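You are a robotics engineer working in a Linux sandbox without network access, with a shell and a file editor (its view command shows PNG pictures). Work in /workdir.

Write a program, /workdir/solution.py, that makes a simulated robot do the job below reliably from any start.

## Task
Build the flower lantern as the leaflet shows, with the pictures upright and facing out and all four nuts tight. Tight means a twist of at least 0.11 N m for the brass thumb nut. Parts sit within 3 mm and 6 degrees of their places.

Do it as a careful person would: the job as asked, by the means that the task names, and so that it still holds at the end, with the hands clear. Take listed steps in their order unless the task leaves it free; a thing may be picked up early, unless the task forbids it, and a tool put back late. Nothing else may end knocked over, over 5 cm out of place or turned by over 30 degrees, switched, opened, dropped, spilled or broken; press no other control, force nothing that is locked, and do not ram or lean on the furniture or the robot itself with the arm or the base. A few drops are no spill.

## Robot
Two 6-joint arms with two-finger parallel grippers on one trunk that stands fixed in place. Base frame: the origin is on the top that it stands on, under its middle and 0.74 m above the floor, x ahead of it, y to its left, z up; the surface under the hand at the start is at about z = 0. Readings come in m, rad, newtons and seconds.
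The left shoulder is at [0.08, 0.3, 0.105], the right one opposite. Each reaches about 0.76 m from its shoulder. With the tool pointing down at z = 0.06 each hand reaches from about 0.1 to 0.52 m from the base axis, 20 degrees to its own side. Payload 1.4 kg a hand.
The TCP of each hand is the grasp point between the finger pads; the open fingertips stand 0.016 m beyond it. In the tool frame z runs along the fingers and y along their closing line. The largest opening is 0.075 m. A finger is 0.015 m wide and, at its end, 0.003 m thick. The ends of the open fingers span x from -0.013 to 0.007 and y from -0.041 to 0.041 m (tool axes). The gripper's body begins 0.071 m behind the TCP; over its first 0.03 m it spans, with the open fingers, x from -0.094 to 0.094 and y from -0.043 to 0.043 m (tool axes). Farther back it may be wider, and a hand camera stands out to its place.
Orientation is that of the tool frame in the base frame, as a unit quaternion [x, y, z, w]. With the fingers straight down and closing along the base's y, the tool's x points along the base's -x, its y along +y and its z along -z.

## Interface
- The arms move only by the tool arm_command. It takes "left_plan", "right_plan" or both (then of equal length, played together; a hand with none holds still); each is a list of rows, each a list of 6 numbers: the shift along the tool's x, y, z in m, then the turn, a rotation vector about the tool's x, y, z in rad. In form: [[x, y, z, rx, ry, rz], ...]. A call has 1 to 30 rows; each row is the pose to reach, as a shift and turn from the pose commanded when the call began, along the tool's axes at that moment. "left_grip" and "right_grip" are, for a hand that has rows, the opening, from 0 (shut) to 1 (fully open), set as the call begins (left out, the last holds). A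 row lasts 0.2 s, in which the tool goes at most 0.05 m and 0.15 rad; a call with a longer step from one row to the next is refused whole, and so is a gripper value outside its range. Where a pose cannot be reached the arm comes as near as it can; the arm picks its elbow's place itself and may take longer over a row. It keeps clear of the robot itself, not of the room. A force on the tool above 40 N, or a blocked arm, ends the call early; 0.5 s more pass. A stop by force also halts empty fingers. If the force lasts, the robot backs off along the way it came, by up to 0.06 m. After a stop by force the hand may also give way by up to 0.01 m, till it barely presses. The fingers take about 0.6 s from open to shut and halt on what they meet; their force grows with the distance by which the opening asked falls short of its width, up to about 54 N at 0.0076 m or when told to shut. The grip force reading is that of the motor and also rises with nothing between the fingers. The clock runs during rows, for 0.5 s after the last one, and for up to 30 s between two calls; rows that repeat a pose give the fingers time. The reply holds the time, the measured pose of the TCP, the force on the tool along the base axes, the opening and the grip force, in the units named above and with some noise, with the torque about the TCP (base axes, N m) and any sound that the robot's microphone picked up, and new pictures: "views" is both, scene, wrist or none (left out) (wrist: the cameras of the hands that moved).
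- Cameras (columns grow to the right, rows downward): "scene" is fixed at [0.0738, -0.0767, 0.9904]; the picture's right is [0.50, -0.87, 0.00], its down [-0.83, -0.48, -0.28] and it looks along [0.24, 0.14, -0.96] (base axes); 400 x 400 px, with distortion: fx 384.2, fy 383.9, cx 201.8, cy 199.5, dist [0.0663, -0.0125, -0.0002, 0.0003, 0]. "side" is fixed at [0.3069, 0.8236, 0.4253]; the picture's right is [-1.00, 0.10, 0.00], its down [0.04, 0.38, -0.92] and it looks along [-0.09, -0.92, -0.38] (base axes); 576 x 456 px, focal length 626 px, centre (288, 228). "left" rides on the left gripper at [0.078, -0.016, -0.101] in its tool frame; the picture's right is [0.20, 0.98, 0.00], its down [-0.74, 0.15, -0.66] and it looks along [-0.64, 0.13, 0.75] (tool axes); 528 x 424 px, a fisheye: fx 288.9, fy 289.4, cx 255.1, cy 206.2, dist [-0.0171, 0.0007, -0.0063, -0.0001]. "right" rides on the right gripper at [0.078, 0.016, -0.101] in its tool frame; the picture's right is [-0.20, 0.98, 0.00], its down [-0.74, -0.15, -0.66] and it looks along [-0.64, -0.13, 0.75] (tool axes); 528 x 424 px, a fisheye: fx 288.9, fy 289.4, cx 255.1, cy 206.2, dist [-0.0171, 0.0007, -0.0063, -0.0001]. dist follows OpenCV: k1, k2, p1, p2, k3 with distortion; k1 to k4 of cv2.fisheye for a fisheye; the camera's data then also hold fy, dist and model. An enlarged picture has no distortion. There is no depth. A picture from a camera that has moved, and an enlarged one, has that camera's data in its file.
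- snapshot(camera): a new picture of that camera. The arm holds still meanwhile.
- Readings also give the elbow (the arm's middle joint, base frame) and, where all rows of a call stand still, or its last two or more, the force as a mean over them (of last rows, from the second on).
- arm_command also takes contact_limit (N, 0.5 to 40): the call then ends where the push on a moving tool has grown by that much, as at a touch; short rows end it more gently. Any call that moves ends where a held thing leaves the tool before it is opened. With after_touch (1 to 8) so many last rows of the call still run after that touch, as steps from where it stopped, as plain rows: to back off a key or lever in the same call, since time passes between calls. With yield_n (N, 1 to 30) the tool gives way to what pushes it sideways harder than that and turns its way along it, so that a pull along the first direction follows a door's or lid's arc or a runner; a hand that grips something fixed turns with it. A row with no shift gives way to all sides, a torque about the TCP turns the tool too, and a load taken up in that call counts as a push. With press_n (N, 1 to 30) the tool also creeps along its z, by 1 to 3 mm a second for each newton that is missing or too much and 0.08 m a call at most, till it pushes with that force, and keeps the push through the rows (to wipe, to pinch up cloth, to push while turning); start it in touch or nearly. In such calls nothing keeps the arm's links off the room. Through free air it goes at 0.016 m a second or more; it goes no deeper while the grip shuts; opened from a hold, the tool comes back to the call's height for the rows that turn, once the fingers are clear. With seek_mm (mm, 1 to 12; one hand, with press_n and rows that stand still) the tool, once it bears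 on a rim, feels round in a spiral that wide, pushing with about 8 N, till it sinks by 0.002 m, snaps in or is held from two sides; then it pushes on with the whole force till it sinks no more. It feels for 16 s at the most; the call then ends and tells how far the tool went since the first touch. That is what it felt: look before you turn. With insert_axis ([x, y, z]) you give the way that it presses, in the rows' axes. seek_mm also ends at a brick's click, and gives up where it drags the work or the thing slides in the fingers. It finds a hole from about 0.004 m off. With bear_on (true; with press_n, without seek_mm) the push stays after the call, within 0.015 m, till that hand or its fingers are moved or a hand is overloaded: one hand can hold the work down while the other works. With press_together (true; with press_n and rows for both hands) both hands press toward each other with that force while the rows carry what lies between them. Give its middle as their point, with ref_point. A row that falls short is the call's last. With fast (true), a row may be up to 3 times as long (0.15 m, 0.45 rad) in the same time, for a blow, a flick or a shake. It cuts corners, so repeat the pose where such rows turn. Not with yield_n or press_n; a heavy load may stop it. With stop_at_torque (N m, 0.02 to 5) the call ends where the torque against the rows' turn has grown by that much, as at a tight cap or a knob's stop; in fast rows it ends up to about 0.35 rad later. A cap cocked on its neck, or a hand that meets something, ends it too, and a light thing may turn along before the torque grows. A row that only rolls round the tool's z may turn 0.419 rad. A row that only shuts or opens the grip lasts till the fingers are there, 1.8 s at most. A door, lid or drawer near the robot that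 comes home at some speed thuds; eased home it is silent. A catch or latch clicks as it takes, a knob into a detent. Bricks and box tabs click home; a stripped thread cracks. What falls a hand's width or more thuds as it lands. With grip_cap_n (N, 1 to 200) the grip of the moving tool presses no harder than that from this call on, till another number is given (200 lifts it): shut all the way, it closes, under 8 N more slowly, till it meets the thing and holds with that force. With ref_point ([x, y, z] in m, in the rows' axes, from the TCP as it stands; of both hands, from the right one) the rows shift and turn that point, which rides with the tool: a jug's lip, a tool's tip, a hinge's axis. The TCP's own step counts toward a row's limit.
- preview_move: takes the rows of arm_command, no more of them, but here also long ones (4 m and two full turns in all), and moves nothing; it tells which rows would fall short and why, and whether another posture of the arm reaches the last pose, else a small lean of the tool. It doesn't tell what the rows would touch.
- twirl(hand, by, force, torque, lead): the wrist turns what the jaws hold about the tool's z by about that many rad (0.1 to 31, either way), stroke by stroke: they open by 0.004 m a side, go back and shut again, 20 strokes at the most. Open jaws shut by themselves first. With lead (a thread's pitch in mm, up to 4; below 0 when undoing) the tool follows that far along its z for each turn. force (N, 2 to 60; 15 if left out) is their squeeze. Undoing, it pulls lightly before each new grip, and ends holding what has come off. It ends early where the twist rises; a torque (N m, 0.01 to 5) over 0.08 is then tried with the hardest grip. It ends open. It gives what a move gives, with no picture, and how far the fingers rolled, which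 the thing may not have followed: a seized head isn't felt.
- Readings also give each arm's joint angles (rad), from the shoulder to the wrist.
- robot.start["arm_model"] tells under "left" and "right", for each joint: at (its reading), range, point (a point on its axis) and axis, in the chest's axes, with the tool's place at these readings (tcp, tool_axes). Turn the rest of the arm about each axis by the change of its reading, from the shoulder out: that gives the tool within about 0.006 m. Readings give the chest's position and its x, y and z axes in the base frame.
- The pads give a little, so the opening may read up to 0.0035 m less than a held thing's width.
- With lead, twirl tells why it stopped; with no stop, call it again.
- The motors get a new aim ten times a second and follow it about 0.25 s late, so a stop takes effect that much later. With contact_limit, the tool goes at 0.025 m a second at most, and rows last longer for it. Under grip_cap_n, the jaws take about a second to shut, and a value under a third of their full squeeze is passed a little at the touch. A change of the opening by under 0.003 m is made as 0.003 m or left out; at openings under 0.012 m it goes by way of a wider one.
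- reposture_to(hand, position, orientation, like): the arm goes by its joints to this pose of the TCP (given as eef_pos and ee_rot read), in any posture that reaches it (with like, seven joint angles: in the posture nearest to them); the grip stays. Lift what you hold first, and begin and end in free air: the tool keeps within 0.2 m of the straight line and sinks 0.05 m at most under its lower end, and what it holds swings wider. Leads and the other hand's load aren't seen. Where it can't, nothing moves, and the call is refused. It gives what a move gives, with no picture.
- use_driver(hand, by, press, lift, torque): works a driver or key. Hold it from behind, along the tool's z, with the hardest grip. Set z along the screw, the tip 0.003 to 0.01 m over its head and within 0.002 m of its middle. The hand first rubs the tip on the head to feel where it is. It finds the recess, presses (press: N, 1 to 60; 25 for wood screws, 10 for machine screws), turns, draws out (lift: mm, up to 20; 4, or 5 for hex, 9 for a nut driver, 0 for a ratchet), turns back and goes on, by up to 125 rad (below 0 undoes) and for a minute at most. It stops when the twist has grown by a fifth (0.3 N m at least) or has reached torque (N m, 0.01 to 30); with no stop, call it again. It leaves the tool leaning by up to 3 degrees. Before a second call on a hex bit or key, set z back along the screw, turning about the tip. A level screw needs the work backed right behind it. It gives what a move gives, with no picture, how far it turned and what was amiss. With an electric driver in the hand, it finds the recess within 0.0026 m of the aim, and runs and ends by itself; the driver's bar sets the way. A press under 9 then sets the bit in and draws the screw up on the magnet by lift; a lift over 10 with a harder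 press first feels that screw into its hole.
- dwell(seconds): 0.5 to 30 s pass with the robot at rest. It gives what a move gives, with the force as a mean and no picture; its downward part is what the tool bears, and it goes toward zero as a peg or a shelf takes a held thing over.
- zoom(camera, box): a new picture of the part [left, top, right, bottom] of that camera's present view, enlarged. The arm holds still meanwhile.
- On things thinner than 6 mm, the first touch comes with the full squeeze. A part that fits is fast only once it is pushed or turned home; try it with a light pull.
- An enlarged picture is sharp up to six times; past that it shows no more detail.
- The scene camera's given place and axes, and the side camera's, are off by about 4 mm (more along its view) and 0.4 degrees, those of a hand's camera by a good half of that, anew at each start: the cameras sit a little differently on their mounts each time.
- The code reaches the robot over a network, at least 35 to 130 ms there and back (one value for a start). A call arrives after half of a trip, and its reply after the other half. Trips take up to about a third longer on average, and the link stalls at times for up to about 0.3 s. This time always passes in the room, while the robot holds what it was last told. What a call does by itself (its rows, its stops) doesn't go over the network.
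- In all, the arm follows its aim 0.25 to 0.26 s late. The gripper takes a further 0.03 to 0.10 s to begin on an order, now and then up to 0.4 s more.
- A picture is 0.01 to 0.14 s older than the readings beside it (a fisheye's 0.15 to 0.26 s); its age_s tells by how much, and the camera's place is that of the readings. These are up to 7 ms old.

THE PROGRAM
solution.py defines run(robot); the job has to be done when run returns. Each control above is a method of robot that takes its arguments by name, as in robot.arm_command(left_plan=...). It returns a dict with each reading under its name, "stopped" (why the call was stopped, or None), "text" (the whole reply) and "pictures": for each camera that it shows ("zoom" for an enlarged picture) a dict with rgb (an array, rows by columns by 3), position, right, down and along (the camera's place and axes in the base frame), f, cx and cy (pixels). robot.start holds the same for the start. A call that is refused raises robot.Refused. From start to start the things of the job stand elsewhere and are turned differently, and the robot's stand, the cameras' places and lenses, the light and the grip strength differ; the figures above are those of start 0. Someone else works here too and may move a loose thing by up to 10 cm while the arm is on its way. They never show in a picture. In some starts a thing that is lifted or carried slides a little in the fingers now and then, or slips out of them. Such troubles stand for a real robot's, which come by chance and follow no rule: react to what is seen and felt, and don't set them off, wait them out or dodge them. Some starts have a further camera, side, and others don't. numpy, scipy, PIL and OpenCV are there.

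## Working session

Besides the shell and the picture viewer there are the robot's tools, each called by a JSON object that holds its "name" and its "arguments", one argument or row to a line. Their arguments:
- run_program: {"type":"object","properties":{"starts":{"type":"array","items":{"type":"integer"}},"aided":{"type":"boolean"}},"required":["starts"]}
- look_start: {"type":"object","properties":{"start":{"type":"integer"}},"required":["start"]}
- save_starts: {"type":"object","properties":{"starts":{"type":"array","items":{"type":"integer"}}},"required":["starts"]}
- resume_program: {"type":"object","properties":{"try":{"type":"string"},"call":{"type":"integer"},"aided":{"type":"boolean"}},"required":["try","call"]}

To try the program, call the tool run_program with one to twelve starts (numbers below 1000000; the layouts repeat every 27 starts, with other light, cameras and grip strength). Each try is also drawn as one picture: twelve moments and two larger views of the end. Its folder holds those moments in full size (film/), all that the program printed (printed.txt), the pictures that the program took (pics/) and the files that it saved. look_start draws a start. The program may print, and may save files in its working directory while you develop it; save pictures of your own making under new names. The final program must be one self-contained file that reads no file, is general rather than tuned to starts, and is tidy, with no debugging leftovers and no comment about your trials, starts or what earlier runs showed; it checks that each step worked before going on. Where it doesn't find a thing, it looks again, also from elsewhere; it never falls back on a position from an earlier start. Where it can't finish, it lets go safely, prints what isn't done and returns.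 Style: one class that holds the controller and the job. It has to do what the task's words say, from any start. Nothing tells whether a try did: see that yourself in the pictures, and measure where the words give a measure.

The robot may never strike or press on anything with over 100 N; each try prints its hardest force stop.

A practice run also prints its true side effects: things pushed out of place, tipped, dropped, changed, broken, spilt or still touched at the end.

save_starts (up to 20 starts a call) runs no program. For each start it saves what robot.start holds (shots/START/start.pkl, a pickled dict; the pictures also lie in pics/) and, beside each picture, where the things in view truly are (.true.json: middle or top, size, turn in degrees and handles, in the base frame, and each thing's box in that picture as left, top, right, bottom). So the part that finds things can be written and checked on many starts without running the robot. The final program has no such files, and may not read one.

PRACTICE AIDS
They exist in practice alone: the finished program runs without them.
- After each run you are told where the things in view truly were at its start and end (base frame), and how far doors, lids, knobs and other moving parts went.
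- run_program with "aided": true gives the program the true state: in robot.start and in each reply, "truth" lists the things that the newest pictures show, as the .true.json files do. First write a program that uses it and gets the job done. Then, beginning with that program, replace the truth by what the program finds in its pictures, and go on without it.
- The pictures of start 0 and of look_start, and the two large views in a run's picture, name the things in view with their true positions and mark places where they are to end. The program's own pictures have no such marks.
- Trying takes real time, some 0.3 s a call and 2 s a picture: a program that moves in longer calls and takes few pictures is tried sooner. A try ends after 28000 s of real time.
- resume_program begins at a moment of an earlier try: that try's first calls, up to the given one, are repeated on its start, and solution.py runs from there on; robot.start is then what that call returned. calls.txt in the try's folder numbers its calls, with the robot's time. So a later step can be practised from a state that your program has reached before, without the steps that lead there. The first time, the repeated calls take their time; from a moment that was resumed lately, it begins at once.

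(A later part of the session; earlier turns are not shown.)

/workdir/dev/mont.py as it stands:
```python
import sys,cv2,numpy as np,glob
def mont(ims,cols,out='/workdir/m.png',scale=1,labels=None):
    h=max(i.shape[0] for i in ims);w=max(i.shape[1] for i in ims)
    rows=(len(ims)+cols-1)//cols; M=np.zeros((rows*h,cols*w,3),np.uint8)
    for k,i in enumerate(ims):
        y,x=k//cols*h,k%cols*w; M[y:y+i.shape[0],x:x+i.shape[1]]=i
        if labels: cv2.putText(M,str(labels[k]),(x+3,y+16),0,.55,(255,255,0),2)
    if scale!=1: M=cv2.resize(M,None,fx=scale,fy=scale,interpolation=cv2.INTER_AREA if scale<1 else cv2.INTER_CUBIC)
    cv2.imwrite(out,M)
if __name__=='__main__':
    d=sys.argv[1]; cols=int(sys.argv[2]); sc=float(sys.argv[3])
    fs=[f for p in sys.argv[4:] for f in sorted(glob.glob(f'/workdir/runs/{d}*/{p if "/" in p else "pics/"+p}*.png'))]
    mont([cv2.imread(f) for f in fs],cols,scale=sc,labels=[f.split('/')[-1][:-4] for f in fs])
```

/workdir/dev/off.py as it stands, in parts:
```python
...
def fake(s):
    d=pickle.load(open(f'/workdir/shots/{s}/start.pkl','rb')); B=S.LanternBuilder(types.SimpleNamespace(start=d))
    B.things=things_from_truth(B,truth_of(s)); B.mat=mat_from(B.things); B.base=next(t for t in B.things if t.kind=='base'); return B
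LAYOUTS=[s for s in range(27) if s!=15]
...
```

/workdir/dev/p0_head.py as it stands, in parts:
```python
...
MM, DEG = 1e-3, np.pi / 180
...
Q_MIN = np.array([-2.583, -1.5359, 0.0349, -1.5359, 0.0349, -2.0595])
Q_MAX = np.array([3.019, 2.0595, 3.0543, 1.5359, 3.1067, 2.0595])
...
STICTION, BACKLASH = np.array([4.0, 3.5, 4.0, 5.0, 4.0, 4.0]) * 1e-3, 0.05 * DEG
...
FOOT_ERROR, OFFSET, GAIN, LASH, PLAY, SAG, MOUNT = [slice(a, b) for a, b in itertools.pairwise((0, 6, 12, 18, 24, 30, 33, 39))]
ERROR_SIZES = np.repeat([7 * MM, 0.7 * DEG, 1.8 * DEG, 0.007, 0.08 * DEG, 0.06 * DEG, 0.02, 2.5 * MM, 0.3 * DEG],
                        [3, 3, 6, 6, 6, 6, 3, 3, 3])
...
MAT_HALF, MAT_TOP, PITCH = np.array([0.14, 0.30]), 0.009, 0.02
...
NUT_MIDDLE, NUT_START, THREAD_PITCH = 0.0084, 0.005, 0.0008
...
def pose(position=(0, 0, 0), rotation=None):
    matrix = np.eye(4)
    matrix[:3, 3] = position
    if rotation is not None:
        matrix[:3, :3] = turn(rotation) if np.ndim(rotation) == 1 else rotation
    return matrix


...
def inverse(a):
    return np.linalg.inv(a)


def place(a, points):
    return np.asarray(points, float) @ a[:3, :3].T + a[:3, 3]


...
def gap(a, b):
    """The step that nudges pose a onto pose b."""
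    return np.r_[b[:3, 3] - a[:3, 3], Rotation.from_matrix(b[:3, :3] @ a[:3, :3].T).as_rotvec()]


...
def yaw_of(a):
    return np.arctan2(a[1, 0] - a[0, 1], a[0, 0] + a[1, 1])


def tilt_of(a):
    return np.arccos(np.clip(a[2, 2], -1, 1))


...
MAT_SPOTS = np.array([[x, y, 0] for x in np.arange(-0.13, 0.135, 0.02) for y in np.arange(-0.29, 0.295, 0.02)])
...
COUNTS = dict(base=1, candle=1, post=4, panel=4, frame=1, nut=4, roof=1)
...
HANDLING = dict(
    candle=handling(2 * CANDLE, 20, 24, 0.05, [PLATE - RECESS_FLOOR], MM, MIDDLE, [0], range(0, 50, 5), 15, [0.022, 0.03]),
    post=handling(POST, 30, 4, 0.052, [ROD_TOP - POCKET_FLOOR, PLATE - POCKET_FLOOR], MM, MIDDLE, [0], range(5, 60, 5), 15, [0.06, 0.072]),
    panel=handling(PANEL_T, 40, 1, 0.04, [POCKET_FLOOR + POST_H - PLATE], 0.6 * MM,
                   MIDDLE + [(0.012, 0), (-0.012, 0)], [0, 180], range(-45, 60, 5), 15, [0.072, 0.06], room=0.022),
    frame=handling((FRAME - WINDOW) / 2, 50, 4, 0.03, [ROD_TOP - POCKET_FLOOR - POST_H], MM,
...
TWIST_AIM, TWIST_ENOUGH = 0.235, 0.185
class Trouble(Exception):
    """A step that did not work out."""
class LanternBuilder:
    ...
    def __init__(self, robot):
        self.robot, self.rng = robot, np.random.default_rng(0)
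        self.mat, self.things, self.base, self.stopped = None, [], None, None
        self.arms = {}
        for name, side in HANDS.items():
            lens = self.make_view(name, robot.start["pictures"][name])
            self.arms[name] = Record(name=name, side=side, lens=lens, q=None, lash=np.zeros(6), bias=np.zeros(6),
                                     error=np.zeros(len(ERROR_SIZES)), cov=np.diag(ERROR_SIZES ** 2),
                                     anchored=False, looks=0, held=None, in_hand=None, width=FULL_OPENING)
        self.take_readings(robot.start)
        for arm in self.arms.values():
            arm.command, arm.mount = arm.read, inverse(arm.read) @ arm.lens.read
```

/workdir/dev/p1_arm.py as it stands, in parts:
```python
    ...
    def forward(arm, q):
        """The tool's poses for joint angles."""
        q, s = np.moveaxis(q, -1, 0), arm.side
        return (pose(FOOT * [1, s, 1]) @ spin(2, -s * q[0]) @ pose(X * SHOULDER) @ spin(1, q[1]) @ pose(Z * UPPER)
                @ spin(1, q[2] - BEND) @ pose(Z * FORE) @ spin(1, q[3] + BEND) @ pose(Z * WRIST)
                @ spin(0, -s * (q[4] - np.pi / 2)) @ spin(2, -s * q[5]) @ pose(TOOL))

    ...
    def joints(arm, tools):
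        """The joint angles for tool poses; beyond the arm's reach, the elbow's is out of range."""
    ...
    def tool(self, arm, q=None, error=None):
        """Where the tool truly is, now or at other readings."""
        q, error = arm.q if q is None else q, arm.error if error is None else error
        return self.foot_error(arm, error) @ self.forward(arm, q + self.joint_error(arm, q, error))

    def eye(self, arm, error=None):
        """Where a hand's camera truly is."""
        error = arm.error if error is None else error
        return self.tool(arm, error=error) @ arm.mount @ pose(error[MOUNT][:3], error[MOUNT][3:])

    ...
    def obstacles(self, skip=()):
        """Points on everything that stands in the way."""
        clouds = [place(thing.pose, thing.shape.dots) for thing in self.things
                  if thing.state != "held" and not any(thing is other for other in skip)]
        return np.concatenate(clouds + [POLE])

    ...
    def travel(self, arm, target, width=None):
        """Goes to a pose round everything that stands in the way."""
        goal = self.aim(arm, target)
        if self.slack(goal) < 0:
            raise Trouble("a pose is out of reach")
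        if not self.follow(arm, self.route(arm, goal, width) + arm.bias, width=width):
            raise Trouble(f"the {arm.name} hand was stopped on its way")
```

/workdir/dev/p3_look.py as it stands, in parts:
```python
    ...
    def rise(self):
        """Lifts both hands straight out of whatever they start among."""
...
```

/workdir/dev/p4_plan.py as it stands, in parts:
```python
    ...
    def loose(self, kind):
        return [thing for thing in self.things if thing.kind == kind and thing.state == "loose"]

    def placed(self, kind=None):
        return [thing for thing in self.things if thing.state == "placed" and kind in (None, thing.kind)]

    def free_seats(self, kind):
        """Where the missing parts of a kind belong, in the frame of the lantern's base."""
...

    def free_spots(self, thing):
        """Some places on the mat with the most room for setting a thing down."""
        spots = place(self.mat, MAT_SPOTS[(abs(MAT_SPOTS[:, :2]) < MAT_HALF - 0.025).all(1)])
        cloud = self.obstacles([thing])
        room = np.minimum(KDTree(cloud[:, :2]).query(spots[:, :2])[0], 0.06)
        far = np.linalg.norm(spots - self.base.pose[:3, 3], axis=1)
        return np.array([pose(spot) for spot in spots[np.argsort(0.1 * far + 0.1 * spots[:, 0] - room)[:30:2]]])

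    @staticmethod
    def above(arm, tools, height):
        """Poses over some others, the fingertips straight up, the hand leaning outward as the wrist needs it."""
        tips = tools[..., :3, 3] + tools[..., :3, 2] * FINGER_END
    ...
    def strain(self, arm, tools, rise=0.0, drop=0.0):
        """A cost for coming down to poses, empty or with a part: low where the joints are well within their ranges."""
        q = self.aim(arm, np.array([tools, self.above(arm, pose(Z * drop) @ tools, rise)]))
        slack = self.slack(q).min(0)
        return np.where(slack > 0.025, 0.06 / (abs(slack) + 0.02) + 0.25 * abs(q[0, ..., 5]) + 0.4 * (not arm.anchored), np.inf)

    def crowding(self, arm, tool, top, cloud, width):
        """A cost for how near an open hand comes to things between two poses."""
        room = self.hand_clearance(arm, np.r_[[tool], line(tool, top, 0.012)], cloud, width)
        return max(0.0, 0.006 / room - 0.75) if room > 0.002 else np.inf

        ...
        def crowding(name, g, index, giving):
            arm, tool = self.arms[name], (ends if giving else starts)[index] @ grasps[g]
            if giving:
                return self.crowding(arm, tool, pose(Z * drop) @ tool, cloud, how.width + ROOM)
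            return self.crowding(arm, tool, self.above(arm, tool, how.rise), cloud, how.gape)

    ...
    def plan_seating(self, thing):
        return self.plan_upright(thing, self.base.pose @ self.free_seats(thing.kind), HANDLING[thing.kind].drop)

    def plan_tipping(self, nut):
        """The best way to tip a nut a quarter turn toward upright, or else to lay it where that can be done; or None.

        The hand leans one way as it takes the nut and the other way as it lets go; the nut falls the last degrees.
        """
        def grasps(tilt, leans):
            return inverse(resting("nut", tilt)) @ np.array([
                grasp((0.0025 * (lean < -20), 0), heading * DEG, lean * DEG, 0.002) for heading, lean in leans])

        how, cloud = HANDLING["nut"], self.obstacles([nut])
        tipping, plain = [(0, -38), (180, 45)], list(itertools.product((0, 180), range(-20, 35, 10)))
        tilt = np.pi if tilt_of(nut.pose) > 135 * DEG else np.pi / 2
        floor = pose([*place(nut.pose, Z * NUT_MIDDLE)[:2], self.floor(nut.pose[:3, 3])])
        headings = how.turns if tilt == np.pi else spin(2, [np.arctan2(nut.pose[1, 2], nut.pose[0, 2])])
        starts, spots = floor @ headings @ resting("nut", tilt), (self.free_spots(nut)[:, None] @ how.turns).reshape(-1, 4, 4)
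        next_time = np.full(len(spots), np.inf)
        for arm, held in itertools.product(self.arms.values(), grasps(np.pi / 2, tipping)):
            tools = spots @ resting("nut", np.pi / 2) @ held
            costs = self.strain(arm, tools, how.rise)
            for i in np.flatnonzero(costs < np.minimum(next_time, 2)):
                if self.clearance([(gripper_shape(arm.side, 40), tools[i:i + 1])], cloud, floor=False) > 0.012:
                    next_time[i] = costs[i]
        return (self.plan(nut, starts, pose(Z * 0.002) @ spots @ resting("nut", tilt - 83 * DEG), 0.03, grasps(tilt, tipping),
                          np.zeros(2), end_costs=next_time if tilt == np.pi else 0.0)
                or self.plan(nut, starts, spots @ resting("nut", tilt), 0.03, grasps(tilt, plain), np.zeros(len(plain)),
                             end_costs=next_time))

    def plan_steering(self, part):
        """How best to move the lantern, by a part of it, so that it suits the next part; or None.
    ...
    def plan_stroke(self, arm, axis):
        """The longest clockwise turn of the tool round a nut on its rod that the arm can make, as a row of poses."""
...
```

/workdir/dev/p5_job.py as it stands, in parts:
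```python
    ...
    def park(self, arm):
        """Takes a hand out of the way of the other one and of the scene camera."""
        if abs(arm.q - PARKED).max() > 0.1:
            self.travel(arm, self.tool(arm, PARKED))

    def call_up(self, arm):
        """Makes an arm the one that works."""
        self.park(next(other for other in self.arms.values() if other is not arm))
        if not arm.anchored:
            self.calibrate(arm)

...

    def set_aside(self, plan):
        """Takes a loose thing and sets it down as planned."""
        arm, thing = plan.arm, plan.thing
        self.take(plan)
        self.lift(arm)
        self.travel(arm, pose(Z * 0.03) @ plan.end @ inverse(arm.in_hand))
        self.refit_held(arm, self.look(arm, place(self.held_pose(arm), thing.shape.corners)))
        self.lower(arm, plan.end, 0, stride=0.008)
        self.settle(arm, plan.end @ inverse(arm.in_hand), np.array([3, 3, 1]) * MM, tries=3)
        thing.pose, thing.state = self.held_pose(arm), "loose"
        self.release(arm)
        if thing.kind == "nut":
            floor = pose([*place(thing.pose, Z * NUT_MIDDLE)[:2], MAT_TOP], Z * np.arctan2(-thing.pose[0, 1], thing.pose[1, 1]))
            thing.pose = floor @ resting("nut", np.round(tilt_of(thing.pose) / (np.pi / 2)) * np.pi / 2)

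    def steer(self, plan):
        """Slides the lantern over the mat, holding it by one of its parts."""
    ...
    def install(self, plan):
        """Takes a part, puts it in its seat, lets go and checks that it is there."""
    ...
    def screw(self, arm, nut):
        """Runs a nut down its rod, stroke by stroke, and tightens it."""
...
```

```bash
cd /workdir/dev; cat dbg.py xh.py mk.sh off.py truth.py t8.py x6.py
```

```text
# ---- development only: logging
import time as _time, pickle as _pickle, os as _os, traceback as _tb
np.set_printoptions(precision=2, suppress=True, linewidth=200, sign=' ')
class Spy:
    def __init__(s, r): s.r = r; s.start = r.start; s.Refused = r.Refused; s.n = 0; s.last = r.start; s.t0 = _time.time(); s.time = 0
    def __getattr__(s, name):
        def f(**k):
            s.n += 1; t0 = _time.time(); rep = getattr(s.r, name)(**k); TIMES[name] = TIMES.get(name, 0) + _time.time() - t0
            if name != 'zoom':
                s.last = rep if 'time_s' in rep else s.last; s.time = rep.get('time_s', s.time)
                if rep.get('stopped'): log('STOPPED', name, rep['stopped'])
                for l in rep['text'].split('\n'):
                    if not l.startswith(('left', 'right', 'chest', 'time_s', 'taken')) and l.strip(): log('   TEXT', l[:260])
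            return rep
        return f
SPY = None; TIMES = {}
def log(*a): print(f'[{SPY.n} {SPY.time:.0f}s {_time.time() - SPY.t0:.0f}r]', *a, flush=True)
def mmdeg(g): return f'{g[:3] * 1e3}mm {g[3:] / DEG}deg'
def draw(B, view, items):
    im = np.clip(view.rgb * 1.2, 0, 255).astype(np.uint8)[..., ::-1].copy()
    for edges, at, bl in items:
        l = B.outline(view, edges, at, bl)
        if not l.shows.any(): continue
        o, c = B.match(view, l, 2.)
        for p, n, ok in zip(l.pixels[l.shows], l.normals[l.shows], (c > .4) & (abs(o) < 1.3)):
            t = n[::-1] * [1, -1] * 1.5
            cv2.line(im, tuple(((p - t) * 16).astype(int)), tuple(((p + t) * 16).astype(int)), (255, 255, 0) if ok else (0, 0, 255), 1, cv2.LINE_AA, 4)
    return im[::-1, ::-1].copy() if view.camera in HANDS else im
def wrap_method(name, after):
    if not hasattr(LanternBuilder, name): return
    old = getattr(LanternBuilder, name)
    def new(self, *a, **k):
        r = old(self, *a, **k); after(self, r, *a, **k); return r
    setattr(LanternBuilder, name, new)
VERBOSE = 1; SAVE = True
def _fit(B, r, thing, views, at, prior, edges=None, coarse=True, **k):
    if VERBOSE > 1: log('   fit', thing.kind, thing.state, mmdeg(gap(at, r.pose)), 'share', round(r.share, 2), r.count, 'sd', np.sqrt(np.diag(r.cov))[:3] * 1e3)
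    if SAVE:
        for v in views:
            if hasattr(v, 'n'):
                v.items[id(thing)] = (thing.shape.edges if edges is None else edges, r.pose, B.blockers(B.arms.get(v.camera), [thing])); PENDING[v.n] = (B, v)
PENDING = {}
def flush():
    _os.makedirs('dbg', exist_ok=True)
    for n, (B, v) in PENDING.items(): cv2.imwrite(f'dbg/{n:04d}.jpg', draw(B, v, v.items.values()))
    PENDING.clear()
def _zoom(B, v, *a, **k):
    flush()
    if v: v.n = SPY.n; v.items = {}
wrap_method('fit', _fit); wrap_method('zoom', _zoom)
def _grid(B, r, view, prior):
    if VERBOSE > 1: log('   grid', view.camera, *((mmdeg(gap(view.pose, r.pose)), round(r.share, 2), 'sd', np.sqrt(np.diag(inverse(r.information + np.eye(6))))[:3] * 1e3) if r else ('none',)))
wrap_method('fit_grid', _grid)
wrap_method('anchor', lambda B, r, arm, *a: log('anchor', arm.name, arm.anchored))
def _cal(B, r, arm):
    sd = np.sqrt(np.diag(arm.cov)); log('calibrated', arm.name, 'foot', mmdeg(arm.error[FOOT_ERROR]), 'off', arm.error[OFFSET] / DEG, 'mount', mmdeg(arm.error[MOUNT]), 'sd', sd[MOUNT][:3] * 1e3, 'lash', arm.error[LASH] / DEG)
wrap_method('calibrate', _cal)
def _settle(B, r, arm, *a, **k):
    if VERBOSE > 2: log('   settled', 'bias', arm.bias * 1e3, 'F', arm.force)
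wrap_method('settle', _settle)
def begin(robot):
    global SPY
    SPY = Spy(robot); return LanternBuilder(SPY)
def by_truth(B):
    r = B.robot.snapshot(camera='scene'); t = B.robot.start['truth'] + r['truth']
    B.things = things_from_truth(B, list({(x['name'], round(x['centre'][0], 2), round(x['centre'][1], 2)): x for x in t}.values())); B.mat = mat_from(B.things); B.base = next(t for t in B.things if t.kind == 'base')
    log(len(B.things), 'things')
def save_state(B):
    flush(); _pickle.dump({k: v for k, v in vars(B).items() if k != 'robot'}, open(f'state{SPY.n}.pkl', 'wb')); log('STATE saved', {k: round(v) for k, v in TIMES.items()}, 'cpu', round(_time.process_time()))
def load_state(robot, path):
    global SPY
    SPY = Spy(robot); B = LanternBuilder.__new__(LanternBuilder); B.robot = SPY; vars(B).update(_pickle.load(open(path, 'rb')))
    SPY.n = int(path.split('state')[-1][:-4])
    for t in B.things: t.shape = SHAPES.get(t.kind, t.shape)
    if 'left_eef_pos' in robot.start: B.take_readings(robot.start)
    return B
def third_view(B, cam, points):
    p = B.robot.start['pictures'].get(cam) or B.robot.snapshot(camera=cam)['pictures'][cam]
    return B.zoom(B.make_view(cam, p), points)
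wrap_method('take', lambda B, r, arm, t, g: log('TOOK', t.kind, arm.name, 'opening', arm.opening, mmdeg(gap(inverse(g), arm.in_hand))))
wrap_method('enter', lambda B, r, arm, *a: log('   lag', (r * 1e3).ravel(), 'F', arm.force))
wrap_method('sight', lambda B, g, arm, seat: log('   REL', arm.held.kind, mmdeg(gap(g, B.held_pose(arm))), 'F', arm.force))
def fetch(B, thing):
    kind = thing.kind; how = HANDLING[kind]
    free = [i for i in range(COUNTS[kind]) if i not in [t.seat for t in B.placed(kind)]]
    plan = B.plan(thing, B.seats(kind)[free], how.drop); arm = plan.arm
    for other in B.arms.values():
        if other is not arm and abs(other.q - B.park_angles(other)).max() > .1: B.travel(other, B.tool(other, B.park_angles(other)))
    thing.pose = plan.start; seat = inverse(B.base.pose) @ plan.end; thing.seat = free[plan.seat]
    B.take(arm, thing, plan.grasp); thing.state = 'held'
    B.glide(arm, pose(Z * .025) @ B.tool(arm))
    return arm, seat
def true(B, *names):
    r = B.robot.snapshot(camera='side' if 'side' in B.robot.start['pictures'] else 'scene')
    for t in r.get('truth', []):
        if any(t['name'].endswith(n) for n in names) and (t['centre'][2] > .05): log('      TRUE', t['name'], t['centre'], t['yaw'], t['tilt'], {k: v for k, v in t.items() if k not in ('name', 'centre', 'yaw', 'tilt', 'size', 'box', 'foot_top_z')})
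#!/bin/bash
cd /workdir/dev; cat p[0-9]_*.py truth.py dbg.py $@ > ../solution.py
python3 -m py_compile ../solution.py
"offline helpers"
import sys,pickle,glob,numpy as np,cv2,types,time
from mont import mont
np.set_printoptions(precision=2,suppress=True,linewidth=200)
def build(*files):
    m=types.ModuleType('sol'); exec(compile(''.join(open('/workdir/dev/'+f).read() for f in files),'sol','exec'),m.__dict__); return m
def logpics(run):
    for e in pickle.load(open(glob.glob(f'/workdir/runs/{run}/log.pkl')[0],'rb')):
        if 'pic' in e: yield e,dict(e['pic'],rgb=cv2.imdecode(e['pic']['rgb'],1))
def draw(B,view,items,up=1):
    im=np.clip(view.rgb*1.3,0,255).astype(np.uint8)[...,::-1].copy()
    if up!=1: im=cv2.resize(im,None,fx=up,fy=up,interpolation=cv2.INTER_CUBIC)
    for edges,at,bl in items:
        l=B.outline(view,edges,at,bl)
        if not l.shows.any(): continue
        o,c=B.match(view,l,2.)
        for p,n,ok in zip((l.pixels[l.shows]+.5)*up-.5,l.normals[l.shows],(c>.4)&(abs(o)<1.3)):
            t=n[::-1]*[1,-1]*1.5
            cv2.line(im,tuple(((p-t)*16).astype(int)),tuple(((p+t)*16).astype(int)),(255,255,0) if ok else (0,0,255),1,cv2.LINE_AA,4)
    return im[::-1,::-1].copy() if view.camera in ('left','right') else im
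import json,os
PARTS=sorted(f for f in os.listdir('/workdir/dev') if f[0]=='p' and f[1].isdigit() and f[2]=='_')
S=build(*PARTS,'truth.py'); globals().update({k:v for k,v in vars(S).items() if k[0]!='_'})
def truth_of(s): return [t for f in glob.glob(f'/workdir/shots/{s}/pics/*.true.json') for t in json.load(open(f))['things']]
def fake(s):
    d=pickle.load(open(f'/workdir/shots/{s}/start.pkl','rb')); B=S.LanternBuilder(types.SimpleNamespace(start=d))
    B.things=things_from_truth(B,truth_of(s)); B.mat=mat_from(B.things); B.base=next(t for t in B.things if t.kind=='base'); return B
LAYOUTS=[s for s in range(27) if s!=15]
def state(path):
    B=S.LanternBuilder.__new__(S.LanternBuilder); vars(B).update(pickle.load(open('/workdir/runs/'+path+'.pkl','rb')))
    for t in B.things: t.shape=S.SHAPES.get(t.kind,t.shape)
    return B

# ---- development only: things from the truth
def things_from_truth(B, truth):
    kinds = {'base': 'base', 'post': 'post', 'panel': 'panel', 'frame': 'frame', 'nut': 'nut', 'candle': 'candle', 'roof': 'roof'}
    seen = {(t['name'], tuple(t['centre'])): t for t in truth}
    out = []
    for t in seen.values():
        kind = next((k for k in kinds if t['name'].endswith(k)), None)
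        if kind is None: continue
        R = turn(Z * t['yaw'] * DEG)
        if kind == 'panel': R = R @ turn(-X * 3 * DEG)
        if kind == 'nut': R = R @ turn(X * t['tilt'] * DEG)
        at = pose(t['centre'], R) @ pose(-Z * t['size'][2] / 2)
        if kind != 'panel' and t['tilt'] == 0: at[2, 3] = round(t['foot_top_z'][0] / .009) * .009
        out.append(Record(kind=kind, pose=at, shape=SHAPES[kind], state='loose'))
    for t in list(out):
        k = dict(panel='stand', post='peg').get(t.kind)
        if k: out.append(Record(kind=k, pose=pose([*t.pose[:2, 3], MAT_TOP], Z * yaw_of(t.pose)), shape=SHAPES[k], state='fixed'))
    out.append(Record(kind='rails', pose=mat_from(out) @ pose([.06, -.16, 0], Z * np.pi / 2), shape=SHAPES['rails'], state='fixed'))
    return out
def mat_from(things):
    P = np.array(sorted(t.pose[:3, 3].tolist() for t in things if t.kind == 'post'))
    yaw = np.arctan2(*(P[-1] - P[0])[1::-1])
    return pose([*P.mean(0)[:2], MAT_TOP], Z * yaw) @ pose(-Y * .125)
from off import *
def lean(G): return round(np.arctan2(-G[2,0],-G[2,2])/DEG)
def put(B,t,p):
    t.pose=p.end; t.state='placed'; t.on_base=t.seat=inverse(B.base.pose)@p.end
for s in ([int(a) for a in sys.argv[1:]] or LAYOUTS):
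    B=fake(s); t0=time.time(); B.arms['left'].anchored=B.arms['right'].anchored=True; line_=''
    for kind in ('candle','post','panel','frame','nut','roof'):
        line_+=f' {kind[:4]}:'
        for t in sorted(B.loose(kind),key=lambda t:t.pose[0,3]):
            for k in range(4):
                if tilt_of(t.pose)>1:
                    p=B.plan_tipping(t)
                    if not p: line_+='NOTIP '; break
                    line_+=f'tip{p.arm.name[0]}{tilt_of(p.end)/DEG:.0f}/{p.cost:.1f} '; 
                    t.pose=pose([*place(p.end,Z*NUT_MIDDLE)[:2],MAT_TOP],Z*np.arctan2(-p.end[0,1],p.end[1,1]))@resting('nut',round(tilt_of(p.end)/np.pi*2)*np.pi/2)
            p=B.plan_seating(t)
            if (not p or p.cost>(2.9 if kind=='panel' else 4.3)) and B.placed(kind if kind=='panel' else 'frame'):
                q=B.plan_steering(t)
                if q:
                    line_+=f'[{q.arm.name[0]}{lean(q.grasp)} {wrap(yaw_of(q.bases[-1])-yaw_of(B.base.pose))/DEG:.0f},{np.linalg.norm((q.bases[-1]-B.base.pose)[:3,3])*1e3:.0f}mm] '
                    B.base.pose=q.bases[-1]
                    for o in B.placed(): o.pose=B.base.pose@o.on_base
                    p=B.plan_seating(t)
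            if p: line_+=f'{p.arm.name[0]}{lean(p.grasp)}/{p.cost:.1f}'; put(B,t,p)
            else: line_+=f'XX{t.pose[:2,3]}'; put(B,t,types.SimpleNamespace(end=B.base.pose@B.free_seats(kind)[0]))
            if kind=='nut': line_+='('+','.join(str(5*len(B.plan_stroke(a,t.pose[:3,3]+Z*.005))-5) for a in B.arms.values())+')'
            line_+=' '
    print(f'{s:2d}',line_[line_.index('pane'):],round(time.time()-t0,1),flush=True)
def run(robot):
    global VERBOSE
    VERBOSE = 1
    B = load_state(robot, '/workdir/runs/021_start8/state310.pkl')
    arm = B.arms['right']; nut = next(t for t in B.things if t.state == 'held')
    def jac(q): return np.array([gap(B.forward(arm, q), B.forward(arm, q + s)) for s in 1e-5 * np.eye(6)]).T / 1e-5
    KP = np.array([80, 80, 75, 12, 7, 5])
    try:
        goal = B.base.pose @ B.nut_seat; axis = pose(goal[:3, 3]); log(goal[:3, 3] * 1e3)
        B.grip(arm, 0, rows=3); t0 = B.tool(arm); axis = pose(place(t0, [-.001, 0, .011]))
        for a in range(0, 100, 7):
            target = axis @ spin(2, -a * DEG) @ inverse(axis) @ t0; q = B.aim(arm, target)
            B.follow(arm, [q + jac(q).T @ np.r_[0, 0, -12, 0, 0, 0] / KP], hold=1)
            r = B.robot.snapshot(camera='scene')['truth']
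            log(a, mmdeg(gap(target, B.tool(arm))), 'lagT', round(5 * (B.joints(arm, arm.command) - arm.q)[5], 3), 'F', arm.force, 'T', arm.torque[2], [(t['yaw']) for t in r if t['centre'][2] > .05 and t['name'][-4:] in (' nut', 'base')])
    finally: flush()
```

```bash
cd /workdir/dev; python3 t8.py 10 2 18 20 22; python3 - <<'E'
from off import *
for s in (10,):
    B=fake(s); print('mat',B.mat[:3,3],yaw_of(B.mat)/DEG)
    for t in B.things: print(t.kind,t.pose[:3,3]*1e3,round(tilt_of(t.pose)/DEG),round(yaw_of(t.pose)/DEG))
E
```

```text
10 pane:r20/1.0 [r15 -80,36mm] r20/1.0 [r15 -90,0mm] r20/1.0 [r15 -70,0mm] r25/1.2  fram:r10/0.8  nut:tipr180/2.9 tipr180/3.1 tipr180/3.1 tipr180/3.1 [r5 0,22mm] XX[ 0.46 -0.18](30,240) r10/2.1(-5,230) r10/2.3(-5,240) r10/2.4(-5,240)  roof:r10/0.6  5.7
 2 pane:l25/1.7 l20/1.6 [l15 -100,11mm] l25/1.5 l20/1.7  fram:l15/1.3  nut:l10/2.1(220,60) tipr97/1.7 tipl7/1.5 l10/2.6(170,140) r20/2.6(140,130) l20/3.0(140,40)  roof:l15/0.9  4.1
18 pane:l20/1.3 l20/1.5 [l15 70,16mm] l20/1.4 l20/1.5  fram:l10/1.1  nut:l10/2.1(240,-5) tipr97/1.6 tipl7/1.4 r40/3.3(150,130) l15/2.6(240,120) l20/2.8(150,30)  roof:l15/0.8  4.6
20 pane:l20/1.6 l25/2.1 l25/2.3 [l15 70,21mm] l20/1.4  fram:r30/3.9  nut:l10/2.2(230,120) tipr97/2.4 tipl7/1.5 l10/2.5(240,-5) l20/2.6(140,100) l20/2.7(150,-5)  roof:l15/0.8  4.0
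22 pane:r25/1.0 l45/2.2 [r15 -170,5mm] r25/1.1 l45/2.2  fram:r10/0.9  nut:r10/2.1(90,240) tipr7/1.7 r10/2.5(-5,170) r15/2.6(80,140) r20/2.7(-5,140)  roof:r15/0.8  3.7
mat [ 0.37 -0.25  0.01] 0.0
base [ 365. -250.    9.] 0 -90
candle [ 379. -523.    9.] 0 61
post [ 269. -125.    9.] 0 -90
post [ 333. -125.    9.] 0 -90
post [ 397. -125.    9.] 0 -90
post [ 461. -125.    9.] 0 -90
panel [269.51 -25.     8.57] 3 -90
panel [333.51 -25.     8.57] 3 -90
panel [397.51 -25.     8.57] 3 -90
panel [461.51 -25.     8.57] 3 -90
frame [ 460. -406.   18.] 0 79
roof [ 284. -474.    9.] 0 -177
nut [ 472. -276.    9.] 0 97
nut [ 330. -398.    9.] 0 -172
nut [ 274. -362.    9.] 0 144
nut [ 193. -534.   14.] 180 0
peg [ 269. -125.    9.] 0 -90
peg [ 333. -125.    9.] 0 -90
peg [ 397. -125.    9.] 0 -90
peg [ 461. -125.    9.] 0 -90
stand [269.51 -25.     9.  ] 0 -90
stand [333.51 -25.     9.  ] 0 -90
stand [397.51 -25.     9.  ] 0 -90
stand [461.51 -25.     9.  ] 0 -90
rails [ 425. -410.    9.] 0 90
```

```bash
cd /workdir; ls shots | tr '\n' ' '; ls shots/10/pics; cat dev/mont.py; grep -h "STATE saved" runs/014_start*/printed.txt | tail -4
```

```text
0 1 10 11 12 13 14 16 17 18 19 2 20 21 22 23 24 25 26 27 28 3 4 5 6 7 8 9 000_left.json
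000_left.png
000_left.true.json
000_right.json
000_right.png
000_right.true.json
000_scene.json
000_scene.png
000_scene.true.json
000_side.json
000_side.png
000_side.true.json
import sys,cv2,numpy as np,glob
def mont(ims,cols,out='/workdir/m.png',scale=1,labels=None):
    h=max(i.shape[0] for i in ims);w=max(i.shape[1] for i in ims)
    rows=(len(ims)+cols-1)//cols; M=np.zeros((rows*h,cols*w,3),np.uint8)
    for k,i in enumerate(ims):
        y,x=k//cols*h,k%cols*w; M[y:y+i.shape[0],x:x+i.shape[1]]=i
        if labels: cv2.putText(M,str(labels[k]),(x+3,y+16),0,.55,(255,255,0),2)
    if scale!=1: M=cv2.resize(M,None,fx=scale,fy=scale,interpolation=cv2.INTER_AREA if scale<1 else cv2.INTER_CUBIC)
    cv2.imwrite(out,M)
if __name__=='__main__':
    d=sys.argv[1]; cols=int(sys.argv[2]); sc=float(sys.argv[3])
    fs=[f for p in sys.argv[4:] for f in sorted(glob.glob(f'/workdir/runs/{d}*/{p if "/" in p else "pics/"+p}*.png'))]
    mont([cv2.imread(f) for f in fs],cols,scale=sc,labels=[f.split('/')[-1][:-4] for f in fs])
[133 157s 294r] STATE saved
[163 189s 368r] STATE saved
[170 200s 385r] STATE saved
[236 266s 602r] STATE saved
```

```bash
cd /workdir/dev; cat > t12.py <<'E'
from off import *
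def put(B,t,p):
    t.pose=p.end; t.state='placed'; t.on_base=t.seat=inverse(B.base.pose)@p.end
B=fake(10); B.arms['left'].anchored=B.arms['right'].anchored=True
for kind in ('candle','post','panel','frame'):
    for t in B.loose(kind): put(B,t,types.SimpleNamespace(end=B.base.pose@B.free_seats(kind)[0]))
nut=[t for t in B.loose('nut') if tilt_of(t.pose)>1][0]
print(B.free_spots(nut)[:,:2,3]*1e3)
old=B.plan
def plan(thing,starts,ends,drop,grasps,costs,start_costs=0.,end_costs=0.):
    print('end costs finite',np.isfinite(end_costs).sum() if np.ndim(end_costs) else end_costs)
    cloud=B.obstacles([thing]); how=HANDLING['nut']
    for arm in B.arms.values():
        take=B.strain(arm,starts@grasps[:,None],how.rise); give=B.strain(arm,ends@grasps[:,None],drop=drop)
        print(arm.name,'take',np.isfinite(take).sum(1),'give',np.isfinite(give).sum(1),np.isfinite(give+end_costs).sum(1))
        if len(grasps)==2:
          for g in range(2):
            print('  take crowd',[round(B.crowding(arm,starts[i]@grasps[g],B.above(arm,starts[i]@grasps[g],.03),cloud,how.gape),1) for i in np.flatnonzero(np.isfinite(take[g]))])
            print('  give crowd',[round(B.crowding(arm,ends[i]@grasps[g],pose(Z*.03)@ends[i]@grasps[g],cloud,how.gape),1) for i in np.flatnonzero(np.isfinite((give+end_costs)[g]))])
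    return old(thing,starts,ends,drop,grasps,costs,start_costs,end_costs)
B.plan=plan
p=B.plan_tipping(nut)
E
python3 t12.py; python3 -c "
from mont import *
mont([cv2.imread('/workdir/shots/10/pics/000_'+c+'.png') for c in ('scene','side')],2,scale=1.5)"
```

```text
[[ 255. -260.]
 [ 255. -280.]
 [ 255. -300.]
 [ 255. -180.]
 [ 255. -160.]
 [ 395. -520.]
 [ 415. -520.]
 [ 435. -520.]
 [ 275. -260.]
 [ 275. -280.]
 [ 275. -300.]
 [ 275. -180.]
 [ 475. -220.]
 [ 475. -200.]
 [ 475. -180.]]
end costs finite 54
left take [0 0] give [68  9] [2 1]
  take crowd []
  give crowd [inf, np.float64(0.1)]
  take crowd []
  give crowd [inf]
right take [14 11] give [174 169] [ 5 21]
  take crowd [inf, inf, inf, inf, inf, inf, inf, inf, inf, inf, inf, inf, inf, inf]
  give crowd [np.float64(0.1), np.float64(0.1), np.float64(0.1), np.float64(0.1), inf]
  take crowd [inf, np.float64(0.8), np.float64(0.8), np.float64(0.8), np.float64(0.8), np.float64(0.8), np.float64(0.8), np.float64(0.8), np.float64(0.8), np.float64(0.8), np.float64(0.8)]
  give crowd [inf, inf, inf, inf, inf, inf, inf, inf, inf, inf, inf, inf, inf, inf, inf, np.float64(0.0), inf, np.float64(0.0), inf, inf, inf]
```

```bash
cd /workdir/dev; python3 - <<'E'
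import re
s=open('p4_plan.py').read()
old=s[s.index('    def free_spots'):s.index('    @staticmethod\n    def above')]
new='''    def free_spots(self, thing):
        """Some places for setting a thing down: the roomiest on the mat, and the one where it is."""
        spots = place(self.mat, MAT_SPOTS[(abs(MAT_SPOTS[:, :2]) < MAT_HALF - 0.025).all(1)])
        room = np.minimum(KDTree(self.obstacles([thing])[:, :2]).query(spots[:, :2])[0], 0.07)
        picks = [np.r_[thing.pose[:2, 3], self.floor(thing.pose[:3, 3])]]
        for spot in spots[np.argsort(0.05 * spots[:, 0] - room)][:np.sum(room > 0.03)]:
            if len(picks) < 20 and np.linalg.norm(spot - picks, axis=1).min() > 0.035:
                picks.append(spot)
        return np.array([pose(spot) for spot in picks])

'''
s=s.replace(old,new)
s=s.replace("[(0, -38), (180, 45)]","[(0, -32), (180, 47)]").replace("tilt - 83 * DEG","tilt - 79 * DEG")
open('p4_plan.py','w').write(s)
s=open('p5_job.py').read()
s=s.replace('''            floor = pose([*place(thing.pose, Z * NUT_MIDDLE)[:2], MAT_TOP], Z * np.arctan2(-thing.pose[0, 1], thing.pose[1, 1]))
''','''            middle = place(thing.pose, Z * NUT_MIDDLE)
            floor = pose([*middle[:2], self.floor(middle)], Z * np.arctan2(-thing.pose[0, 1], thing.pose[1, 1]))
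''')
open('p5_job.py','w').write(s)
s=open('truth.py').read()
s=s.replace("state='loose'))","state='loose', twist=0.))")
open('truth.py','w').write(s)
E
cat > p7_top.py <<'E'

    # ------------------------------------------------------------------ the job

    def fasten(self, nut):
        """Screws a nut tight, with the hand that is at work if it has room for that."""
        axis = (self.base.pose @ nut.seat)[:3, 3] + Z * NUT_START
        arm = max(self.arms.values(), key=lambda arm: min(len(self.plan_stroke(arm, axis)), 22) + 0.5 * (arm is self.working))
        self.call_up(arm)
        if np.linalg.norm(self.tool(arm)[:3, 3] - axis) > 0.04:
            tools = self.plan_stroke(arm, axis)
            self.travel(arm, self.above(arm, tools[len(tools) // 2], 0.02), HANDLING["nut"].gape)
        self.screw(arm, nut)

    def advance(self, kind):
        """Takes the next step toward having all parts of a kind in the lantern."""
        for nut in self.placed("nut"):
            if nut.twist < TWIST_ENOUGH:
                return self.fasten(nut)
        for part in sorted(self.loose(kind), key=lambda thing: thing.pose[0, 3]):
            if kind == "nut" and tilt_of(part.pose) > 30 * DEG:
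                plan = self.plan_tipping(part)
                if plan:
                    return self.set_aside(plan)
                continue
            plan = self.plan_seating(part)
            if not self.steered and (not plan or plan.cost > dict(panel=2.9 if self.placed("panel") else 9, nut=4.3).get(kind, 9)):
                steering = self.plan_steering(part)
                if steering:
                    self.steered = True
                    return self.steer(steering)
            if plan:
                self.steered = False
                return self.install(plan)
        raise Trouble(f"no {kind} can be brought to its place")

    def done(self, kind):
        return sum(kind != "nut" or part.twist >= TWIST_ENOUGH for part in self.placed(kind)) == COUNTS[kind]
E
sed -i 's/self.mat, self.things, self.base, self.stopped = None, \[\], None, None/self.mat, self.things, self.base = None, [], None\n        self.stopped, self.working, self.steered = None, None, False/' p0_head.py
python3 - <<'E'
s=open('/workdir/dev/p5_job.py').read()
s=s.replace('''if other is not arm))
        if not arm.anchored''','''if other is not arm))
        self.working = arm
        if not arm.anchored''')
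open('/workdir/dev/p5_job.py','w').write(s)
E
cat > mock.py <<'E'
"ideal robot: checks the planning and the code paths of the whole job"
from off import *
import traceback
class Ideal:
    def __init__(s,B):
        s.B=B; s.t=0; s.n=0; s.cmd={n:a.read.copy() for n,a in B.arms.items()}; s.read=dict(s.cmd); s.open={n:.075 for n in B.arms}; s.width=0; s.looks=0; s.clip=0
    def reply(s):
        r=dict(stopped=None,time_s=s.t)
        for n in s.cmd:
            r.update({n+'_eef_pos':s.read[n][:3,3],n+'_ee_rot':Rotation.from_matrix(s.read[n][:3,:3]).as_quat(),n+'_opening':s.open[n],n+'_contact_force':[0,0,0],n+'_torque':[0,0,0]})
        return r
    def arm_command(s,fast=False,**k):
        s.n+=1
        for n,a in s.B.arms.items():
            rows=k.get(n+'_plan')
            if rows is None: continue
            assert 1<=len(rows)<=30
            P=[np.eye(4)]+[pose(r[:3],r[3:]) for r in rows]
            for p,q in zip(P,P[1:]):
                g=gap(p,q); assert np.linalg.norm(g[:3])<=.05*(3 if fast else 1) and np.linalg.norm(g[3:])<=.15*(3 if fast else 1),g
            s.cmd[n]=s.cmd[n]@P[-1]; q=B.joints(a,s.cmd[n])
            d=q-a.q; q=a.q+np.sign(d)*np.maximum(abs(d)-STICTION*.8,0)
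            s.read[n]=B.forward(a,np.clip(q,Q_MIN,Q_MAX)); s.t+=.2*len(rows)+.6
            if n+'_grip' in k: s.open[n]=max(k[n+'_grip']*.075,s.width)
        return s.reply()
def mock(s,seed):
    global B
    B=fake(s); R=B.robot=Ideal(B); rng=np.random.default_rng(seed); B.rng=rng
    for a in B.arms.values(): a.error=rng.normal(size=39)*ERROR_SIZES*.8; a.error[LASH]=-.1*DEG; a.error[PLAY]=0
    def look(arm,*sub): arm.anchored=True; R.t+=.6; R.looks+=1; return []
    B.look=look; B.fit=lambda thing,views,at,prior,*a,**k: Record(pose=at,share=1.,cov=prior,count=99)
    take,tighten=B.take,B.tighten
    def take2(plan): R.width=HANDLING[plan.thing.kind].width; return take(plan)
    B.take=take2; B.tighten=lambda *a: tighten(*a)*0+.22
    return B,R
if __name__=='__main__':
  seed=int(os.environ.get('SEED',0))
  for s in [int(a) for a in sys.argv[1:]] or LAYOUTS:
    B,R=mock(s,seed*100+s); out=[]; t0=time.process_time()
    for name in ('install','steer','set_aside'):
        def f(plan,old=getattr(B,name),name=name): out.append(dict(install='',steer='S',set_aside='T')[name]+f'{plan.arm.name[0]}{plan.cost:.1f}'); return old(plan)
        setattr(B,name,f)
    try:
        B.rise()
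        for a in B.arms.values(): B.park(a)
        for kind in ('candle','post','panel','frame','nut','roof'):
            out.append(kind[:3]+':'); k=0
            while not B.done(kind):
                B.advance(kind); k+=1; assert k<20
        for a in B.arms.values(): B.park(a)
    except Exception as e: out.append('FAIL '+repr(e)+' '+' '.join(f'{f.name}:{f.lineno}' for f in traceback.extract_tb(e.__traceback__)[1:]))
    print(f'{s:2d} {R.t:.0f}s {R.n}c {R.looks}l cpu{time.process_time()-t0:.0f}',' '.join(out),flush=True)
E
python3 mock.py 3 8 10
```

```text
 3 713s 357c 87l cpu15 can: l1.5 pos: l0.9 l1.0 l1.0 l1.1 pan: l1.2 l1.6 l1.6 l1.9 fra: l0.8 nut: l2.1 l3.7 l2.1 l3.6 roo: l0.5
 8 776s 408c 91l cpu12 can: r1.5 pos: r1.1 r1.1 r1.1 r1.1 pan: r1.1 Sr9.7 r1.0 Sr4.4 r1.5 r2.0 fra: r1.0 nut: r2.3 r2.3 r2.3 r2.8 roo: r0.8
10 755s 379c 91l cpu12 can: r1.5 pos: r1.0 r1.0 r1.1 r1.1 pan: r1.0 Sr9.4 r0.9 Sr4.0 r1.4 r1.9 fra: r0.9 nut: Tr2.0 Tr1.4 r2.3 r2.3 r2.4 r2.4 FAIL Trouble('a pose is out of reach') advance:1440 fasten:1434 screw:1420 glide:504
```

```bash
cd /workdir/dev; (python3 mock.py 0 1 2 4 5 6 7 9 11 12 13 14 > m1.txt &  python3 mock.py 16 17 18 19 20 21 22 23 24 25 26 > m2.txt; wait); cat m1.txt m2.txt
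```

```text
 0 798s 406c 96l cpu13 can: r1.3 pos: r1.4 r1.7 l1.9 l1.5 pan: l1.9 l2.3 l2.3 l2.7 fra: l1.2 nut: l2.3 l2.5 l2.5 Sl0.2 r2.6 roo: l0.8
 1 800s 437c 91l cpu11 can: r1.5 pos: r1.0 r1.1 r1.1 r1.2 pan: r1.0 Sr10.3 r1.4 Sr3.9 r1.5 r1.9 fra: r1.1 nut: r2.3 r2.5 r3.4 r2.7 roo: r0.8
 2 866s 444c 100l cpu14 can: r1.5 pos: r1.2 l1.8 l1.2 l1.4 pan: l1.8 l1.7 Sl3.7 l1.5 l2.0 fra: l1.4 nut: l2.2 Tr1.5 l2.3 Tl1.4 r2.7 l3.0 roo: l1.0
 4 766s 392c 94l cpu12 can: r1.5 pos: l1.8 l1.0 l1.2 l1.7 pan: l1.6 l1.6 l1.7 l2.0 fra: l0.9 nut: l2.2 l2.2 l2.4 l2.4 roo: l0.5
 5 263s 141c 48l cpu6 can: l1.5 pos: l1.1 l1.2 l1.2 l1.3 pan: l1.5 l2.0 l1.9 l2.4 fra: l1.3 FAIL AssertionError(array([ 0.13, -0.19, -0.27, -0.03, -0.02,  0.  ])) advance:1455 f:41 install:1353 take2:33 take:1218 settle:516 glide:508 follow:497 send:476 arm_command:20
 6 784s 421c 96l cpu12 can: r1.5 pos: r1.9 l2.1 l1.3 l1.9 pan: l2.1 l2.5 l2.7 Sl2.2 l1.9 fra: l1.3 nut: l2.4 l2.5 l2.9 l3.0 roo: l1.0
 7 182s 83c 38l cpu3 can: r1.5 pos: r1.7 l1.8 l1.2 l1.8 pan: l1.9 FAIL Trouble('a pose is out of reach') advance:1455 f:41 install:1353 take2:33 take:1208 travel:599
 9 776s 398c 95l cpu16 can: r1.5 pos: r1.0 r1.1 r1.2 r1.2 pan: r1.2 Sr9.9 r1.5 r2.0 Sr1.7 r1.2 fra: r0.8 nut: r2.1 r2.3 Sr0.2 r3.7 Sr0.2 r2.6 roo: r0.7
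11 740s 378c 89l cpu11 can: r1.5 pos: r1.0 r1.1 r1.2 r1.2 pan: r1.1 r2.5 Sr4.1 r1.5 r2.0 fra: r0.9 nut: r3.4 r2.3 r2.5 r3.1 roo: r0.8
12 762s 390c 94l cpu13 can: r1.4 pos: r1.3 l1.7 l1.2 l1.2 pan: l1.5 l1.8 l1.9 l2.1 fra: l0.9 nut: l2.2 l2.2 r2.9 l2.4 roo: l0.5
13 789s 420c 91l cpu12 can: r1.4 pos: r1.2 r1.2 r1.4 r1.4 pan: r1.4 r2.1 Sr4.9 r1.1 Sr1.6 r1.3 fra: r1.0 nut: r2.2 r2.4 r2.9 r2.8 roo: r0.8
14 758s 395c 91l cpu11 can: r1.6 pos: r0.9 r0.9 r1.0 r1.1 pan: r0.9 Sr9.2 r1.4 r1.7 Sr1.6 r1.1 fra: r1.0 nut: r2.0 r2.3 r2.5 r3.8 roo: r0.7
16 758s 399c 87l cpu12 can: r1.6 pos: r0.8 r0.8 r0.8 r0.9 pan: r0.9 Sr9.2 r1.3 r2.4 Sr1.6 r1.1 fra: r0.7 nut: r2.0 r2.2 r2.3 r2.7 FAIL Trouble('a pose is out of reach') advance:1440 fasten:1434 screw:1420 glide:504
17 182s 88c 38l cpu3 can: r1.4 pos: r1.6 r1.9 l2.0 l1.4 pan: l2.4 FAIL Trouble('a pose is out of reach') advance:1455 f:41 install:1353 take2:33 take:1208 travel:599
18 668s 331c 88l cpu14 can: r1.6 pos: l1.4 l0.7 l0.7 l0.8 pan: l1.0 l1.2 Sl2.5 l1.0 l1.2 fra: l0.9 nut: l2.0 Tr1.7 Tl1.3 l2.9 l2.5 FAIL Trouble('a pose is out of reach') advance:1440 fasten:1434 screw:1420 glide:504
19 787s 403c 94l cpu12 can: r1.3 pos: r1.6 l2.0 l1.3 l1.6 pan: l1.7 l1.8 l2.3 l2.4 fra: l1.2 nut: l2.2 l2.4 l2.3 r3.4 roo: r1.3
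20 801s 416c 100l cpu14 can: l1.5 pos: l1.0 l1.0 l1.3 l1.3 pan: l1.4 l1.8 l2.0 Sl1.6 l1.2 fra: l4.1 nut: l2.0 Tr2.4 Tl1.4 l2.5 l2.6 l2.7 roo: l0.8
21 745s 374c 91l cpu13 can: r1.5 pos: r0.9 r0.9 r0.9 r1.0 pan: r0.9 Sr9.0 r1.4 r1.8 Sr1.7 r1.2 fra: r0.6 nut: r2.1 r2.3 r2.3 r2.5 roo: r0.5
22 775s 404c 93l cpu15 can: r1.5 pos: r0.8 r0.9 r1.0 r1.0 pan: r0.8 Sr8.7 r1.3 r1.7 Sr2.0 r1.6 fra: r0.7 nut: r2.0 Tr1.6 r2.4 r2.5 r2.7 roo: r0.7
23 800s 443c 91l cpu14 can: r1.5 pos: r0.9 r1.0 r1.0 r1.0 pan: r1.0 Sr10.2 r1.0 Sr4.6 r1.7 r1.9 fra: r1.0 nut: r2.3 r2.4 r2.4 r2.7 roo: r0.7
24 812s 439c 98l cpu14 can: r1.5 pos: r1.0 r1.1 r1.3 r1.4 pan: r1.2 r2.3 Sr4.5 r1.4 l2.9 fra: r0.8 nut: r2.2 r2.4 r4.0 Sr0.2 r2.6 roo: r0.7
25 148s 76c 31l cpu3 can: l1.5 pos: l0.9 l0.9 l1.0 l1.1 pan: l1.5 FAIL Trouble('a pose is out of reach') advance:1455 f:41 install:1353 take2:33 take:1208 travel:599
26 762s 397c 91l cpu13 can: r1.6 pos: r0.9 r0.9 r0.9 r1.0 pan: r0.9 Sr8.7 r1.3 r1.8 Sr1.6 r1.1 fra: r0.7 nut: r2.0 r2.3 r2.3 r2.8 roo: r0.7
```

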